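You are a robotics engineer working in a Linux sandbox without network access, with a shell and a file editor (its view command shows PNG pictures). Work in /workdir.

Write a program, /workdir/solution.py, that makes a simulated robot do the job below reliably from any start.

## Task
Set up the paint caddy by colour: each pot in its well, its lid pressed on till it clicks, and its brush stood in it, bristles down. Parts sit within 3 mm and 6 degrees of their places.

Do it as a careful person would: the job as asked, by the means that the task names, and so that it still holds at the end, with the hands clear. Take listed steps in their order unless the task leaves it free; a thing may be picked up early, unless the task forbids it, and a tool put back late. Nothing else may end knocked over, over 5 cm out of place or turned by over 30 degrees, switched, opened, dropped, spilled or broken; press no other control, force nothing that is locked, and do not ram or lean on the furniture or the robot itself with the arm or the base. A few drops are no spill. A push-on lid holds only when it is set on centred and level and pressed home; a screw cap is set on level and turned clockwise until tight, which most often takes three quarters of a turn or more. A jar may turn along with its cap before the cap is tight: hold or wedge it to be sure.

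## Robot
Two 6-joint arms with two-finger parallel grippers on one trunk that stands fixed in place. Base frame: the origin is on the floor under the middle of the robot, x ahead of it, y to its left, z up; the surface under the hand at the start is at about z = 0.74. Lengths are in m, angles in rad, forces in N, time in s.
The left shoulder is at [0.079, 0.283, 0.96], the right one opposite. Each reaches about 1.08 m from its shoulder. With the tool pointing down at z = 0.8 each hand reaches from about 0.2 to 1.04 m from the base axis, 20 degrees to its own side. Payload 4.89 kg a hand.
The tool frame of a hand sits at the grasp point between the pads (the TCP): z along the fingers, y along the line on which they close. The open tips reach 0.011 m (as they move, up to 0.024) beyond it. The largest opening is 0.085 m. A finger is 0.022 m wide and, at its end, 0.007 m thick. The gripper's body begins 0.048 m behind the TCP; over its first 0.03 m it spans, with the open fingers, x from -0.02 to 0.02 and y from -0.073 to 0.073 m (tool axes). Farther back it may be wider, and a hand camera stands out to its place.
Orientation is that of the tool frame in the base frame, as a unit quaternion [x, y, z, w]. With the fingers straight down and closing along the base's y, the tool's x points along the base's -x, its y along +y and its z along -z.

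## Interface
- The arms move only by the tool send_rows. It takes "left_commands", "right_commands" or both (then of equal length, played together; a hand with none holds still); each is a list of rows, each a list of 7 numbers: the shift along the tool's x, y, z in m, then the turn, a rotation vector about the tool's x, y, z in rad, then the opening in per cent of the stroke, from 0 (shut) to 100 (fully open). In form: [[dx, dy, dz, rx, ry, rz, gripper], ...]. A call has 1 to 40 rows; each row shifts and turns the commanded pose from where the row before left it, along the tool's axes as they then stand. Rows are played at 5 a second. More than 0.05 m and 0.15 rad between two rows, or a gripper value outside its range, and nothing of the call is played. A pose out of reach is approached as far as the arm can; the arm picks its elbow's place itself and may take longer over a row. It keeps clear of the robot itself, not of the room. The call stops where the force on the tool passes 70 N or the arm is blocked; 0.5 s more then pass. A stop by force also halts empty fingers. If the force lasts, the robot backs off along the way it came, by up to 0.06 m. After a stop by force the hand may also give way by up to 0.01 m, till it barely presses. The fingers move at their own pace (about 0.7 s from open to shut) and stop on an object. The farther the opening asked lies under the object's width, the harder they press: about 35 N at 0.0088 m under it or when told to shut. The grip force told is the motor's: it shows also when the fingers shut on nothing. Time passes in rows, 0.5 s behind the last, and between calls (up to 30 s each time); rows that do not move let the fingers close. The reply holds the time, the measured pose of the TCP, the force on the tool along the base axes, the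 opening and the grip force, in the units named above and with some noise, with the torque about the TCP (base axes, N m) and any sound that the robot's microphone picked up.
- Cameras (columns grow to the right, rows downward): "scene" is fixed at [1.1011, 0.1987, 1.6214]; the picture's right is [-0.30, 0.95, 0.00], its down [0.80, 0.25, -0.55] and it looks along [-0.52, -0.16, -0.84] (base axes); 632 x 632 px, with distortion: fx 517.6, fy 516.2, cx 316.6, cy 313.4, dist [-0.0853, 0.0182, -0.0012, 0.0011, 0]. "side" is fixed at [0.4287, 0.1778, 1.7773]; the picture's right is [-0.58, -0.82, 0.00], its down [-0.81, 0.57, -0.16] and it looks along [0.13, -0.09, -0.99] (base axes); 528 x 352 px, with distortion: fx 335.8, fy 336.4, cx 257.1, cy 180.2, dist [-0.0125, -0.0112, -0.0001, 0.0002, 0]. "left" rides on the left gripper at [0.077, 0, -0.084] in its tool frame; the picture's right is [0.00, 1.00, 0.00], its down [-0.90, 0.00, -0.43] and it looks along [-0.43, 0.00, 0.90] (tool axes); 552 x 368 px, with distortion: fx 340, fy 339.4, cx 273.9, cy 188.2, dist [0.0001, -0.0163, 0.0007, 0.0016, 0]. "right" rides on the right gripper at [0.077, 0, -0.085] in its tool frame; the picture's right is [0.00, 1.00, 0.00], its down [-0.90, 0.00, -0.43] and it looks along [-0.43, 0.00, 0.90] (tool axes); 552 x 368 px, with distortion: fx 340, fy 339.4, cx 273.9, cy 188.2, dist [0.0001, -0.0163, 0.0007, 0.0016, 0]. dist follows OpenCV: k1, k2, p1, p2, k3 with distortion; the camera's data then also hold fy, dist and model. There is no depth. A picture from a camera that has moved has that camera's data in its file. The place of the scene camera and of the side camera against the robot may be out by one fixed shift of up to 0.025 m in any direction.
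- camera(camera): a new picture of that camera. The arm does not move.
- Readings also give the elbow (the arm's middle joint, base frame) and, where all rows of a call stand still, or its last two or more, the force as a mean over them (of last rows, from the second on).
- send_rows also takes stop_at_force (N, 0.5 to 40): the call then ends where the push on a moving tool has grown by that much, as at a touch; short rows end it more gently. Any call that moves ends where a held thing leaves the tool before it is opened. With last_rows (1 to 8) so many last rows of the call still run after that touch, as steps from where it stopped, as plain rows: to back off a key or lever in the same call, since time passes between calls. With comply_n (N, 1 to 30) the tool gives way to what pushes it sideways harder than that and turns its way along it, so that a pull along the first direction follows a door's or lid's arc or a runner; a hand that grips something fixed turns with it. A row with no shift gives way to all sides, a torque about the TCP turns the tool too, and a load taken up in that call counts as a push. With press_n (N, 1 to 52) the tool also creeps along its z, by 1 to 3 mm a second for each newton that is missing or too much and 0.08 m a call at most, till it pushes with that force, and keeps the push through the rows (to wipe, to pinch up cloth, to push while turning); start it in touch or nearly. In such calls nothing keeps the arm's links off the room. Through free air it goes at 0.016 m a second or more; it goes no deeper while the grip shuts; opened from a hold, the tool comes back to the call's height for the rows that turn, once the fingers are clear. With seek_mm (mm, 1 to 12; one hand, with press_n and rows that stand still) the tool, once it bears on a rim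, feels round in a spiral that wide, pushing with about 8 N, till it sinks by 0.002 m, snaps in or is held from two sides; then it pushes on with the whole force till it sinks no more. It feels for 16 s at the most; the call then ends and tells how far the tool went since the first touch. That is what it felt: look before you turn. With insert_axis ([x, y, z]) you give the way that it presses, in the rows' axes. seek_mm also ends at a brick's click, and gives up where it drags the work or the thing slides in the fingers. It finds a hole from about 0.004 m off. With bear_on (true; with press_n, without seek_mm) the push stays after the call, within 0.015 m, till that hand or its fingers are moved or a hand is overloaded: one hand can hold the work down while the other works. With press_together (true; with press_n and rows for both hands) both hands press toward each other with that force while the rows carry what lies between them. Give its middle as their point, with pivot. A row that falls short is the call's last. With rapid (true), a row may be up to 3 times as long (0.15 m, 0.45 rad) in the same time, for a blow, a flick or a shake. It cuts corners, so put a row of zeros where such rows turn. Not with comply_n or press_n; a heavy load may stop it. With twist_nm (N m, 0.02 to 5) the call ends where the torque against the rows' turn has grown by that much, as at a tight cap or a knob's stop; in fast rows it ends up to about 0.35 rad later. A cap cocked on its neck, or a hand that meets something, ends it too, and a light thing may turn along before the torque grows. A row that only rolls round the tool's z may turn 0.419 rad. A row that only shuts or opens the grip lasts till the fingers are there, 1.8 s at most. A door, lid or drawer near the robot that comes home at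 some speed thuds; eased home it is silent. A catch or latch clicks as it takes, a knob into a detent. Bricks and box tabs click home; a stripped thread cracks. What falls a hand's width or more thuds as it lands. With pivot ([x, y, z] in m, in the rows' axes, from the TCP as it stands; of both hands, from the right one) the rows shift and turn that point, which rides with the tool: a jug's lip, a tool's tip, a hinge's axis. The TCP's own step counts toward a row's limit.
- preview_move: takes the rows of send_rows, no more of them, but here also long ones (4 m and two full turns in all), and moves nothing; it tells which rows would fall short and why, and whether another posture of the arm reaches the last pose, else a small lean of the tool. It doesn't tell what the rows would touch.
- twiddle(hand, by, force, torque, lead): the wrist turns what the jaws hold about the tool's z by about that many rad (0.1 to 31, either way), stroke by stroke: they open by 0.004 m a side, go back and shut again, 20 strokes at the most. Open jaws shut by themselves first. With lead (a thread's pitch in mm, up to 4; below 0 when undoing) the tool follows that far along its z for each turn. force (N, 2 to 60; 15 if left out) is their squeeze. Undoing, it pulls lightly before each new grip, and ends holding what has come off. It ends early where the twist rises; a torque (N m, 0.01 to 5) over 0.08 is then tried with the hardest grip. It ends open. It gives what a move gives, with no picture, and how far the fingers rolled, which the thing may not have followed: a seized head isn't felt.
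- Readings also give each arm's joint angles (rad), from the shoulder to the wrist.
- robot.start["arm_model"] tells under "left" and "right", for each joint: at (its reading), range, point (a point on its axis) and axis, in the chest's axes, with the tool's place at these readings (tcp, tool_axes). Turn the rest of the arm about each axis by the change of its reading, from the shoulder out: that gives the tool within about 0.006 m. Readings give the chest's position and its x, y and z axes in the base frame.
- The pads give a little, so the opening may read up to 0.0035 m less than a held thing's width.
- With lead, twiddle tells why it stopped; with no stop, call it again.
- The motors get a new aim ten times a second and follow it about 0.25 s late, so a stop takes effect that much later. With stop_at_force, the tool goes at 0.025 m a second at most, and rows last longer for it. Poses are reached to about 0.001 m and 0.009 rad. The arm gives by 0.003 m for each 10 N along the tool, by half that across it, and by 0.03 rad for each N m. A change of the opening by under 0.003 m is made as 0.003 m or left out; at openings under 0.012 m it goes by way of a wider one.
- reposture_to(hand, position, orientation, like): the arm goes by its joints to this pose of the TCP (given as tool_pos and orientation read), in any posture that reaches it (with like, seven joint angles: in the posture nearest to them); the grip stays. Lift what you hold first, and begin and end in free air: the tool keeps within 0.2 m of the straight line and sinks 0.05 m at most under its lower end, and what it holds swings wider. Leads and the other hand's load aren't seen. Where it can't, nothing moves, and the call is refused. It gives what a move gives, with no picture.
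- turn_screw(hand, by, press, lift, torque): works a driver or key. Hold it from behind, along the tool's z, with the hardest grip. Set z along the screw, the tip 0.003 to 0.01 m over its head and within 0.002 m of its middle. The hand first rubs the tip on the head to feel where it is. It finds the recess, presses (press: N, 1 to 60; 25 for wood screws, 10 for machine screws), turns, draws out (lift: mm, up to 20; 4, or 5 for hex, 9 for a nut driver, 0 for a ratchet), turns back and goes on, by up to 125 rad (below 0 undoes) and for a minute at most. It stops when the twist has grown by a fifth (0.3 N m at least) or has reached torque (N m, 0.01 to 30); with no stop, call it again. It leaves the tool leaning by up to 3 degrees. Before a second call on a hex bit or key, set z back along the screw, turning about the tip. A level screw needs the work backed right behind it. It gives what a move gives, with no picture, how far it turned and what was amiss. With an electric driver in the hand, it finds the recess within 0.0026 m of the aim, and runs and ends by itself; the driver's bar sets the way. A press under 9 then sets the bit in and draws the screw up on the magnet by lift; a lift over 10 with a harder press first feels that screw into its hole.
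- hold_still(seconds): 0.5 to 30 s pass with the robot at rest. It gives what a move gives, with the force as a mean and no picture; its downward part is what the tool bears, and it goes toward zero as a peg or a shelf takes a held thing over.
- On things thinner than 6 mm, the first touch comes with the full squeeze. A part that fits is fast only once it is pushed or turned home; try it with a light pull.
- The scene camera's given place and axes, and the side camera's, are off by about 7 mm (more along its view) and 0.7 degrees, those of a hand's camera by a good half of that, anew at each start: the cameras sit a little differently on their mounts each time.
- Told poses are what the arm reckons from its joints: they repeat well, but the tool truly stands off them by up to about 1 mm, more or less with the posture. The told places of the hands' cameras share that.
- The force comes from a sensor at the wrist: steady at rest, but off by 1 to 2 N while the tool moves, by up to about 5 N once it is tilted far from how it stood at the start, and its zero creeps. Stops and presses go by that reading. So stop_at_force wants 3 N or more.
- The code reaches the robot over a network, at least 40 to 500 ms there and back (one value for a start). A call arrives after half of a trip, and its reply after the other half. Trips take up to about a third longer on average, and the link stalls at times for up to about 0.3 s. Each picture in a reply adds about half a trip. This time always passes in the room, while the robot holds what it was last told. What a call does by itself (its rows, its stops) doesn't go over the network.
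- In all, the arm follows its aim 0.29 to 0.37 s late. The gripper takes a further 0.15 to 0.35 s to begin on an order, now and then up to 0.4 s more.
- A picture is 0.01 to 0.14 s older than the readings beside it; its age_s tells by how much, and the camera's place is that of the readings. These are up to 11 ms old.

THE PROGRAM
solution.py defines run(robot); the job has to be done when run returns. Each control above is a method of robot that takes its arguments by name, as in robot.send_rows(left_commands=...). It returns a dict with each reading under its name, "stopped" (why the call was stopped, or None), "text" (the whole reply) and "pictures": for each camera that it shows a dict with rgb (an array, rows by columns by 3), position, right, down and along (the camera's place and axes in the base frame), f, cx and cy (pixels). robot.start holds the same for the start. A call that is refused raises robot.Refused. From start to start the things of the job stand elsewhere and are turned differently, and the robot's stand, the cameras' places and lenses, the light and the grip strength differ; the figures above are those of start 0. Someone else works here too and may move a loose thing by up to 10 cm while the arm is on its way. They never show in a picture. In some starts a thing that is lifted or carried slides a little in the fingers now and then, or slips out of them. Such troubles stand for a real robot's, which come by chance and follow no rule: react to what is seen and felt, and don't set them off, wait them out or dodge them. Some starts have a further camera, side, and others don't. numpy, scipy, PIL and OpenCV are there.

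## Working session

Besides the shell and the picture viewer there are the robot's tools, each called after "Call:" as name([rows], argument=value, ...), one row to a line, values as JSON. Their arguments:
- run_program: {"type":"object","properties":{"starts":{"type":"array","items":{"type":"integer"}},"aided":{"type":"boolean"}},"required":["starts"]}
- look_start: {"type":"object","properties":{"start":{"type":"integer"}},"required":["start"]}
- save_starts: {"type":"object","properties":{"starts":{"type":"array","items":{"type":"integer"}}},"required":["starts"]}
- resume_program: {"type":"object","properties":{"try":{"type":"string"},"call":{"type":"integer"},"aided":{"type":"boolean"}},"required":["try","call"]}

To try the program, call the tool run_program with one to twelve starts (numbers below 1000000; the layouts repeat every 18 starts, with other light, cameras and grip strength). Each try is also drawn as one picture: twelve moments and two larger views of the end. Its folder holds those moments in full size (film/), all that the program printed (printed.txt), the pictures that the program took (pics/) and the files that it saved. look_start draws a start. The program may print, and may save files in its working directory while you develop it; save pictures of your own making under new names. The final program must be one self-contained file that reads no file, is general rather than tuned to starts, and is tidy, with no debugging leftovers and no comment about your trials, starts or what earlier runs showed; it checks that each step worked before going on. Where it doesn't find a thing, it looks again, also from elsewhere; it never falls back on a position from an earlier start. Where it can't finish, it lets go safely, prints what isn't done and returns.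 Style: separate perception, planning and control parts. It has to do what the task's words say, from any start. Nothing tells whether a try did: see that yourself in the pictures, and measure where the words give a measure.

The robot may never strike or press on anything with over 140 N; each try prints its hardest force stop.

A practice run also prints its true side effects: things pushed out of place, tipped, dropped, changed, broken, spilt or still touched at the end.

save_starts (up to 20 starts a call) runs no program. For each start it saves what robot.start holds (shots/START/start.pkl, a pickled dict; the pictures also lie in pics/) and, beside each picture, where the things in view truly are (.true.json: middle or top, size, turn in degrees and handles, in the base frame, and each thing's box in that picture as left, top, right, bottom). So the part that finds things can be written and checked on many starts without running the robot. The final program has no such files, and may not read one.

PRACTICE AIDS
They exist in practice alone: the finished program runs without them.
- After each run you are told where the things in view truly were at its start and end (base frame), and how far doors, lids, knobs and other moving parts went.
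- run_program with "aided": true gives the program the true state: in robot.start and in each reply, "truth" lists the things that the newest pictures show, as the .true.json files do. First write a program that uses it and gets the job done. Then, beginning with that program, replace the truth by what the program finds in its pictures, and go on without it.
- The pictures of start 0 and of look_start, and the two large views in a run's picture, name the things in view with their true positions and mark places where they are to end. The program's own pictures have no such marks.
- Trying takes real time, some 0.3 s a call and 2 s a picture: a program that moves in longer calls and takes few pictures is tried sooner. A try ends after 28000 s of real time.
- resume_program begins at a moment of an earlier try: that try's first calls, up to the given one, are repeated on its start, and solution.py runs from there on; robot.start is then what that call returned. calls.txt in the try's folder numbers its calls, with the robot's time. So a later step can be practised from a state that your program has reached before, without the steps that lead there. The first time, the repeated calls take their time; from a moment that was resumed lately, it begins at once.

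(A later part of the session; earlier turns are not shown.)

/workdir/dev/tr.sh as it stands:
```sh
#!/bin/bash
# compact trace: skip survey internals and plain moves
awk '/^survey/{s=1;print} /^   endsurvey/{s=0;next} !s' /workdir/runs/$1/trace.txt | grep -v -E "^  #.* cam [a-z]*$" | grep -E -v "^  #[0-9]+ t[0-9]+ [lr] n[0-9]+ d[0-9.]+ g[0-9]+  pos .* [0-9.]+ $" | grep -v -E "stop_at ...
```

Call:
run_program(starts=[3,8], aided=true)

```text
start 3: the program ran to its end; ended at 827 s after 499 calls; force stops 0; side effects: pc pot red on the floor; picture: runs/016_start3/film.png
truly, at the start (base frame, m): paint caddy middle [0.667, -0.066, 0.753], turned -170.0 degrees; red paint pot middle [0.533, 0.086, 0.767], turned -142.0 degrees; red chubby brush middle [0.897, -0.353, 0.817], turned -71.0 degrees; yellow paint pot middle [0.757, 0.292, 0.767], turned -39.0 degrees; yellow chubby brush middle [0.854, -0.228, 0.817], turned -71.0 degrees; blue paint pot middle [0.51, -0.24, 0.767], turned -74.0 degrees; blue chubby brush middle [0.882, -0.312, 0.817], turned -71.0 degrees; orange paint pot middle [0.63, 0.159, 0.767], turned 21.0 degrees; orange chubby brush middle [0.911, -0.395, 0.817], turned -71.0 degrees; green paint pot middle [0.735, 0.199, 0.767], turned -173.0 degrees; green chubby brush middle [0.868, -0.27, 0.817], turned -71.0 degrees; red funnel lid middle [0.696, -0.427, 0.751], turned 52.0 degrees; yellow funnel lid middle [0.755, -0.274, 0.751], turned 136.0 degrees; blue funnel lid middle [0.748, 0.096, 0.751], turned -175.0 degrees; orange funnel lid middle [0.606, -0.36, 0.751], turned -13.0 degrees; green funnel lid middle [0.543, 0.194, 0.751], turned 146.0 degrees
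truly, at the end (base frame, m): paint caddy middle [0.667, -0.066, 0.753], turned -170.0 degrees; red paint pot middle [0.377, 0.351, 0.025], turned -39.0 degrees; red chubby brush middle [0.897, -0.353, 0.817], turned -71.0 degrees; yellow paint pot middle [0.672, -0.102, 0.773], turned -92.0 degrees; yellow chubby brush middle [0.854, -0.228, 0.817], turned -71.0 degrees; blue paint pot middle [0.496, -0.14, 0.765], turned 10.0 degrees; blue chubby brush middle [0.882, -0.312, 0.817], turned -71.0 degrees; orange paint pot middle [0.63, 0.159, 0.767], turned 21.0 degrees; orange chubby brush middle [0.911, -0.395, 0.817], turned -71.0 degrees; green paint pot middle [0.735, 0.199, 0.767], turned -173.0 degrees; green chubby brush middle [0.868, -0.27, 0.817], turned -71.0 degrees; red funnel lid middle [0.696, -0.427, 0.751], turned 52.0 degrees; yellow funnel lid middle [0.755, -0.274, 0.751], turned 136.0 degrees; blue funnel lid middle [0.748, 0.096, 0.751], turned -175.0 degrees; orange funnel lid middle [0.606, -0.36, 0.751], turned -13.0 degrees; green funnel lid middle [0.543, 0.194, 0.751], turned 146.0 degrees
Setback: the red pot has slipped (practice drop).
Setback: the red pot was not found.
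Setback: the red pot was not found.
Setback: the red pot was not found.
Setback: the red pot was not found.
Setback: the red pot was not found.
Setback: the red pot was not found.
Setback: the red pot was not found.
Setback: the red pot was not found.
Setback: the yellow pot has slipped (practice drop).
Setback: the blue pot has slipped (practice drop).
Setback: the blue pot can't be gripped where it was seen.
, in attempt
    step(*arguments)
    ~~~~^^^^^^^^^^^^
  File "solution.py", line 1836, in do
    self.install((shape, colour))
    ~~~~~~~~~~~~^^^^^^^^^^^^^^^^^
  File "solution.py", line 1882, in g
    out=f(self,*a,**k)
  File "solution.py", line 1806, in install
    if not self.attempt(self.bring, key):
           ~~~~~~~~~~~~^^^^^^^^^^^^^^^^^
  File "solution.py", line 1796, in attempt
    print(f"Setback: {mishap}.")
    ~~~~~^^^^^^^^^^^^^^^^^^^^^^^
  File "solution.py", line 1925, in print
    if _N['setbacks']>_CUT: raise _Cut()
                            ^^^^^^^^^^^^
<run_path>._Cut

calls 499 robot time 826.4 cpu 70

start 8: the program ran to its end; ended at 517 s after 312 calls; force stops 0; side effects: none; picture: runs/016_start8/film.png
truly, at the start (base frame, m): paint caddy middle [0.682, 0.143, 0.753], turned 180.0 degrees; red paint pot middle [0.472, 0.139, 0.767], turned 20.0 degrees; red chubby brush middle [0.762, -0.165, 0.817], turned -88.0 degrees; yellow paint pot middle [0.756, 0.419, 0.767], turned -40.0 degrees; yellow chubby brush middle [0.758, -0.033, 0.817], turned -88.0 degrees; blue paint pot middle [0.552, -0.092, 0.767], turned -13.0 degrees; blue chubby brush middle [0.761, -0.121, 0.817], turned -88.0 degrees; orange paint pot middle [0.558, 0.323, 0.767], turned -35.0 degrees; orange chubby brush middle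 [0.763, -0.209, 0.817], turned -88.0 degrees; green paint pot middle [0.642, 0.34, 0.767], turned -102.0 degrees; green chubby brush middle [0.759, -0.077, 0.817], turned -88.0 degrees; red funnel lid middle [0.674, -0.201, 0.751], turned 145.0 degrees; yellow funnel lid middle [0.658, -0.071, 0.751], turned -153.0 degrees; blue funnel lid middle [0.752, 0.329, 0.751], turned 3.0 degrees; orange funnel lid middle [0.528, -0.187, 0.751], turned -52.0 degrees; green funnel lid middle [0.504, 0.409, 0.751], turned -162.0 degrees
truly, at the end (base frame, m): paint caddy middle [0.682, 0.143, 0.753], turned 180.0 degrees; red paint pot middle [0.77, 0.107, 0.773], turned 20.0 degrees; red chubby brush middle [0.762, -0.165, 0.817], turned -88.0 degrees; yellow paint pot middle [0.799, 0.265, 0.765], turned -71.0 degrees; yellow chubby brush middle [0.758, -0.033, 0.817], turned -88.0 degrees; blue paint pot middle [0.594, 0.106, 0.773], turned 9.0 degrees; blue chubby brush middle [0.761, -0.121, 0.817], turned -88.0 degrees; orange paint pot middle [0.726, 0.181, 0.773], turned -42.0 degrees; orange chubby brush middle [0.763, -0.209, 0.817], turned -88.0 degrees; green paint pot middle [0.737, 0.253, 0.765], turned -80.0 degrees; green chubby brush middle [0.759, -0.077, 0.817], turned -88.0 degrees; red funnel lid middle [0.674, -0.201, 0.751], turned 145.0 degrees; yellow funnel lid middle [0.658, -0.071, 0.751], turned -153.0 degrees; blue funnel lid middle [0.751, 0.332, 0.751], turned 3.0 degrees; orange funnel lid middle [0.528, -0.187, 0.751], turned -52.0 degrees; green funnel lid middle [0.504, 0.409, 0.751], turned -162.0 degrees
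Setback: the yellow pot has slipped (practice drop).
Setback: the yellow pot can't be gripped where it was seen.
Setback: the yellow pot can't be gripped where it was seen.
Setback: the yellow pot can't be gripped where it was seen.
Setback: the yellow pot can't be gripped where it was seen.
Setback: the yellow pot can't be gripped where it was seen.
Setback: the yellow pot can't be gripped where it was seen.
Setback: the yellow pot can't be gripped where it was seen.
Setback: the yellow pot can't be gripped where it was seen.
Setback: the green pot has slipped (practice drop).
Setback: the green pot can't be gripped where it was seen.
, in attempt
    step(*arguments)
    ~~~~^^^^^^^^^^^^
  File "solution.py", line 1836, in do
    self.install((shape, colour))
    ~~~~~~~~~~~~^^^^^^^^^^^^^^^^^
  File "solution.py", line 1882, in g
    out=f(self,*a,**k)
  File "solution.py", line 1806, in install
    if not self.attempt(self.bring, key):
           ~~~~~~~~~~~~^^^^^^^^^^^^^^^^^
  File "solution.py", line 1796, in attempt
    print(f"Setback: {mishap}.")
    ~~~~~^^^^^^^^^^^^^^^^^^^^^^^
  File "solution.py", line 1925, in print
    if _N['setbacks']>_CUT: raise _Cut()
                            ^^^^^^^^^^^^
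<run_path>._Cut

calls 312 robot time 516.3 cpu 30
```

```bash
cd /workdir/dev; ./tr.sh 016_start8 190 | sed -n '/install yellow pot/,$p' | grep -v "^  #" | head -40;  ./tr.sh 016_start3 190 | grep -v "^  #" | grep -A14 DROPPED | cut -c1-190
```

```text
install yellow pot
hover yellow pot
   grip left lean 0 roll 0.59 gap 35.5 err [-0.3, -0.6, 0.0] true_tilt 0
   grasped o0.94 m1.00 x0.00 tilt 0.2 slant 0
aim left
   DROPPED yellow pot near [0.723 0.186 0.855]
PRINT Setback: the yellow pot has slipped (practice drop).
search yellow pot
   looked [0.723, 0.186, 0.78] 4
   exactly None o0.77 m1.00 x0.00 tilt 0.0 e o0.81 m0.77 x0.10 tilt 0.0 e truth ([0.788, 0.288, 0.765], 'tilt', 90, 'yaw', -69.0)
   rough [[0.787, 0.286, 0.773], [0.814, 0.311, 0.749]] truth ([0.788, 0.288, 0.765], 'tilt', 90, 'yaw', -69.0)
   looked [0.787, 0.286, 0.773] 4
   exactly yellow pot o0.89 m0.37 x0.63 tilt 88.9  o0.93 m0.81 x0.19 tilt 89.7  truth ([0.788, 0.288, 0.765], 'tilt', 90, 'yaw', -69.0)
   noted yellow pot [0.788 0.288 0.766] [0.94 0.35 0.01] astray err [0.0, -0.4, 0.7] true_tilt 90
retrieve yellow pot
PRINT Setback: the yellow pot can't be gripped where it was seen.
search yellow pot
   looked [0.788, 0.288, 0.766] 4
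   exactly yellow pot o0.86 m0.38 x0.62 tilt 88.6  o0.90 m0.90 x0.10 tilt 89.9  truth ([0.788, 0.288, 0.765], 'tilt', 90, 'yaw', -69.0)
   noted yellow pot [0.788 0.288 0.765] [0.94 0.35 0.  ] astray err [0.0, -0.4, 0.5] true_tilt 90
retrieve yellow pot
PRINT Setback: the yellow pot can't be gripped where it was seen.
search yellow pot
   looked [0.788, 0.288, 0.765] 4
   exactly yellow pot o0.88 m0.23 x0.78 tilt 89.9  o0.91 m0.79 x0.21 tilt 89.7  truth ([0.788, 0.288, 0.765], 'tilt', 90, 'yaw', -69.0)
   noted yellow pot [0.788 0.288 0.765] [0.94 0.35 0.01] astray err [0.1, -0.4, 0.2] true_tilt 90
retrieve yellow pot
PRINT Setback: the yellow pot can't be gripped where it was seen.
search yellow pot
   looked [0.788, 0.288, 0.765] 4
   exactly yellow pot o0.88 m0.32 x0.68 tilt 88.8  o0.93 m0.75 x0.25 tilt 89.5  truth ([0.788, 0.288, 0.765], 'tilt', 90, 'yaw', -69.0)
   noted yellow pot [0.788 0.288 0.765] [0.94 0.35 0.01] astray err [0.3, -0.3, 0.0] true_tilt 90
retrieve yellow pot
PRINT Setback: the yellow pot can't be gripped where it was seen.
search yellow pot
   looked [0.788, 0.288, 0.765] 4
   exactly yellow pot o0.86 m0.33 x0.67 tilt 90.5  o0.92 m0.77 x0.23 tilt 89.4  truth ([0.788, 0.288, 0.765], 'tilt', 90, 'yaw', -69.0)
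   noted yellow pot [0.788 0.288 0.765] [0.94 0.35 0.01] astray err [0.3, -0.4, 0.1] true_tilt 90
retrieve yellow pot
PRINT Setback: the yellow pot can't be gripped where it was seen.
   DROPPED red pot near [0.533 0.086 0.856]
PRINT Setback: the red pot has slipped (practice drop).
search red pot
   looked [0.533, 0.085, 0.78] 4
   exactly None o0.98 m0.90 x0.10 tilt 0.0 e o1.00 m1.00 x0.00 tilt 0.0 e truth ([0.377, 0.351, 0.025], 'tilt', 90, 'yaw', -39.0)
   rough [] truth ([0.377, 0.351, 0.025], 'tilt', 90, 'yaw', -39.0)
survey
   rough [] truth ([0.377, 0.351, 0.025], 'tilt', 90, 'yaw', -39.0)
   looked [0.759, -0.088, 0.774] 4
   placed? red pot False 4 o0.14 m0.39 x0.61 tilt 7.2 err [383.3, -438.5, 745.2] true_tilt 90 off [1.2, 0.7, -3.3]
   exactly None o0.14 m0.39 x0.61 tilt 7.2 e o1.00 m1.00 x0.00 tilt 0.0 e truth ([0.377, 0.351, 0.025], 'tilt', 90, 'yaw', -39.0)
   rough [] truth ([0.377, 0.351, 0.025], 'tilt', 90, 'yaw', -39.0)
PRINT Setback: the red pot was not found.
search red pot
survey
--
   DROPPED yellow pot near [ 0.711 -0.126  0.827]
PRINT Setback: the yellow pot has slipped (practice drop).
search yellow pot
   looked [0.711, -0.126, 0.78] 4
   placed? yellow pot False 4 o0.15 m0.19 x0.81 tilt 5.4 err [-45.1, -30.1, -24.9] true_tilt 0 off [1.7, -2.0, -5.4]
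   exactly yellow pot o0.72 m0.00 x0.00 tilt 178.6 o0.74 m0.99 x0.01 tilt 0.3 e truth ([0.719, -0.075, 0.793], 'tilt', 0, 'yaw', -92.0)
   noted yellow pot [ 0.719 -0.074  0.793] [-0. -0.  1.] astray err [-0.1, 1.0, 0.5] true_tilt 0
retrieve yellow pot
   retrieval right lean 0 slant 0 then None
   grasped o0.78 m0.88 x0.12 tilt 0.5 slant 0
aim right
   held in tool [-0.3, 1.2, 1.6] tilt 0.3 err [0.9, 2.2, -0.8] true_tilt 0
   goal [0.6734, -0.101, 0.746] 
insert right yellow pot
   lined up: foot-goal [0.2, -0.0, 24.7] tilt 0.3
--
   DROPPED blue pot near [ 0.511 -0.239  0.856]
PRINT Setback: the blue pot has slipped (practice drop).
search blue pot
   looked [0.511, -0.239, 0.78] 4
   exactly None o1.00 m0.81 x0.19 tilt 0.0 e o0.97 m1.00 x0.00 tilt 0.0 e truth ([0.496, -0.14, 0.765], 'tilt', 90, 'yaw', 10.0)
   rough [[0.495, -0.136, 0.769]] truth ([0.496, -0.14, 0.765], 'tilt', 90, 'yaw', 10.0)
   looked [0.495, -0.136, 0.769] 4
   exactly blue pot o0.82 m0.29 x0.71 tilt 91.1  o0.89 m0.83 x0.17 tilt 88.9  truth ([0.496, -0.14, 0.765], 'tilt', 90, 'yaw', 10.0)
   noted blue pot [ 0.497 -0.138  0.765] [-0.18  0.98  0.02] astray err [0.6, 1.7, -0.5] true_tilt 90
retrieve blue pot
PRINT Setback: the blue pot can't be gripped where it was seen.
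Traceback (most recent call last):
  File "solution.py", line 1793, in attempt
    step(*arguments)
    ~~~~^^^^^^^^^^^^
```

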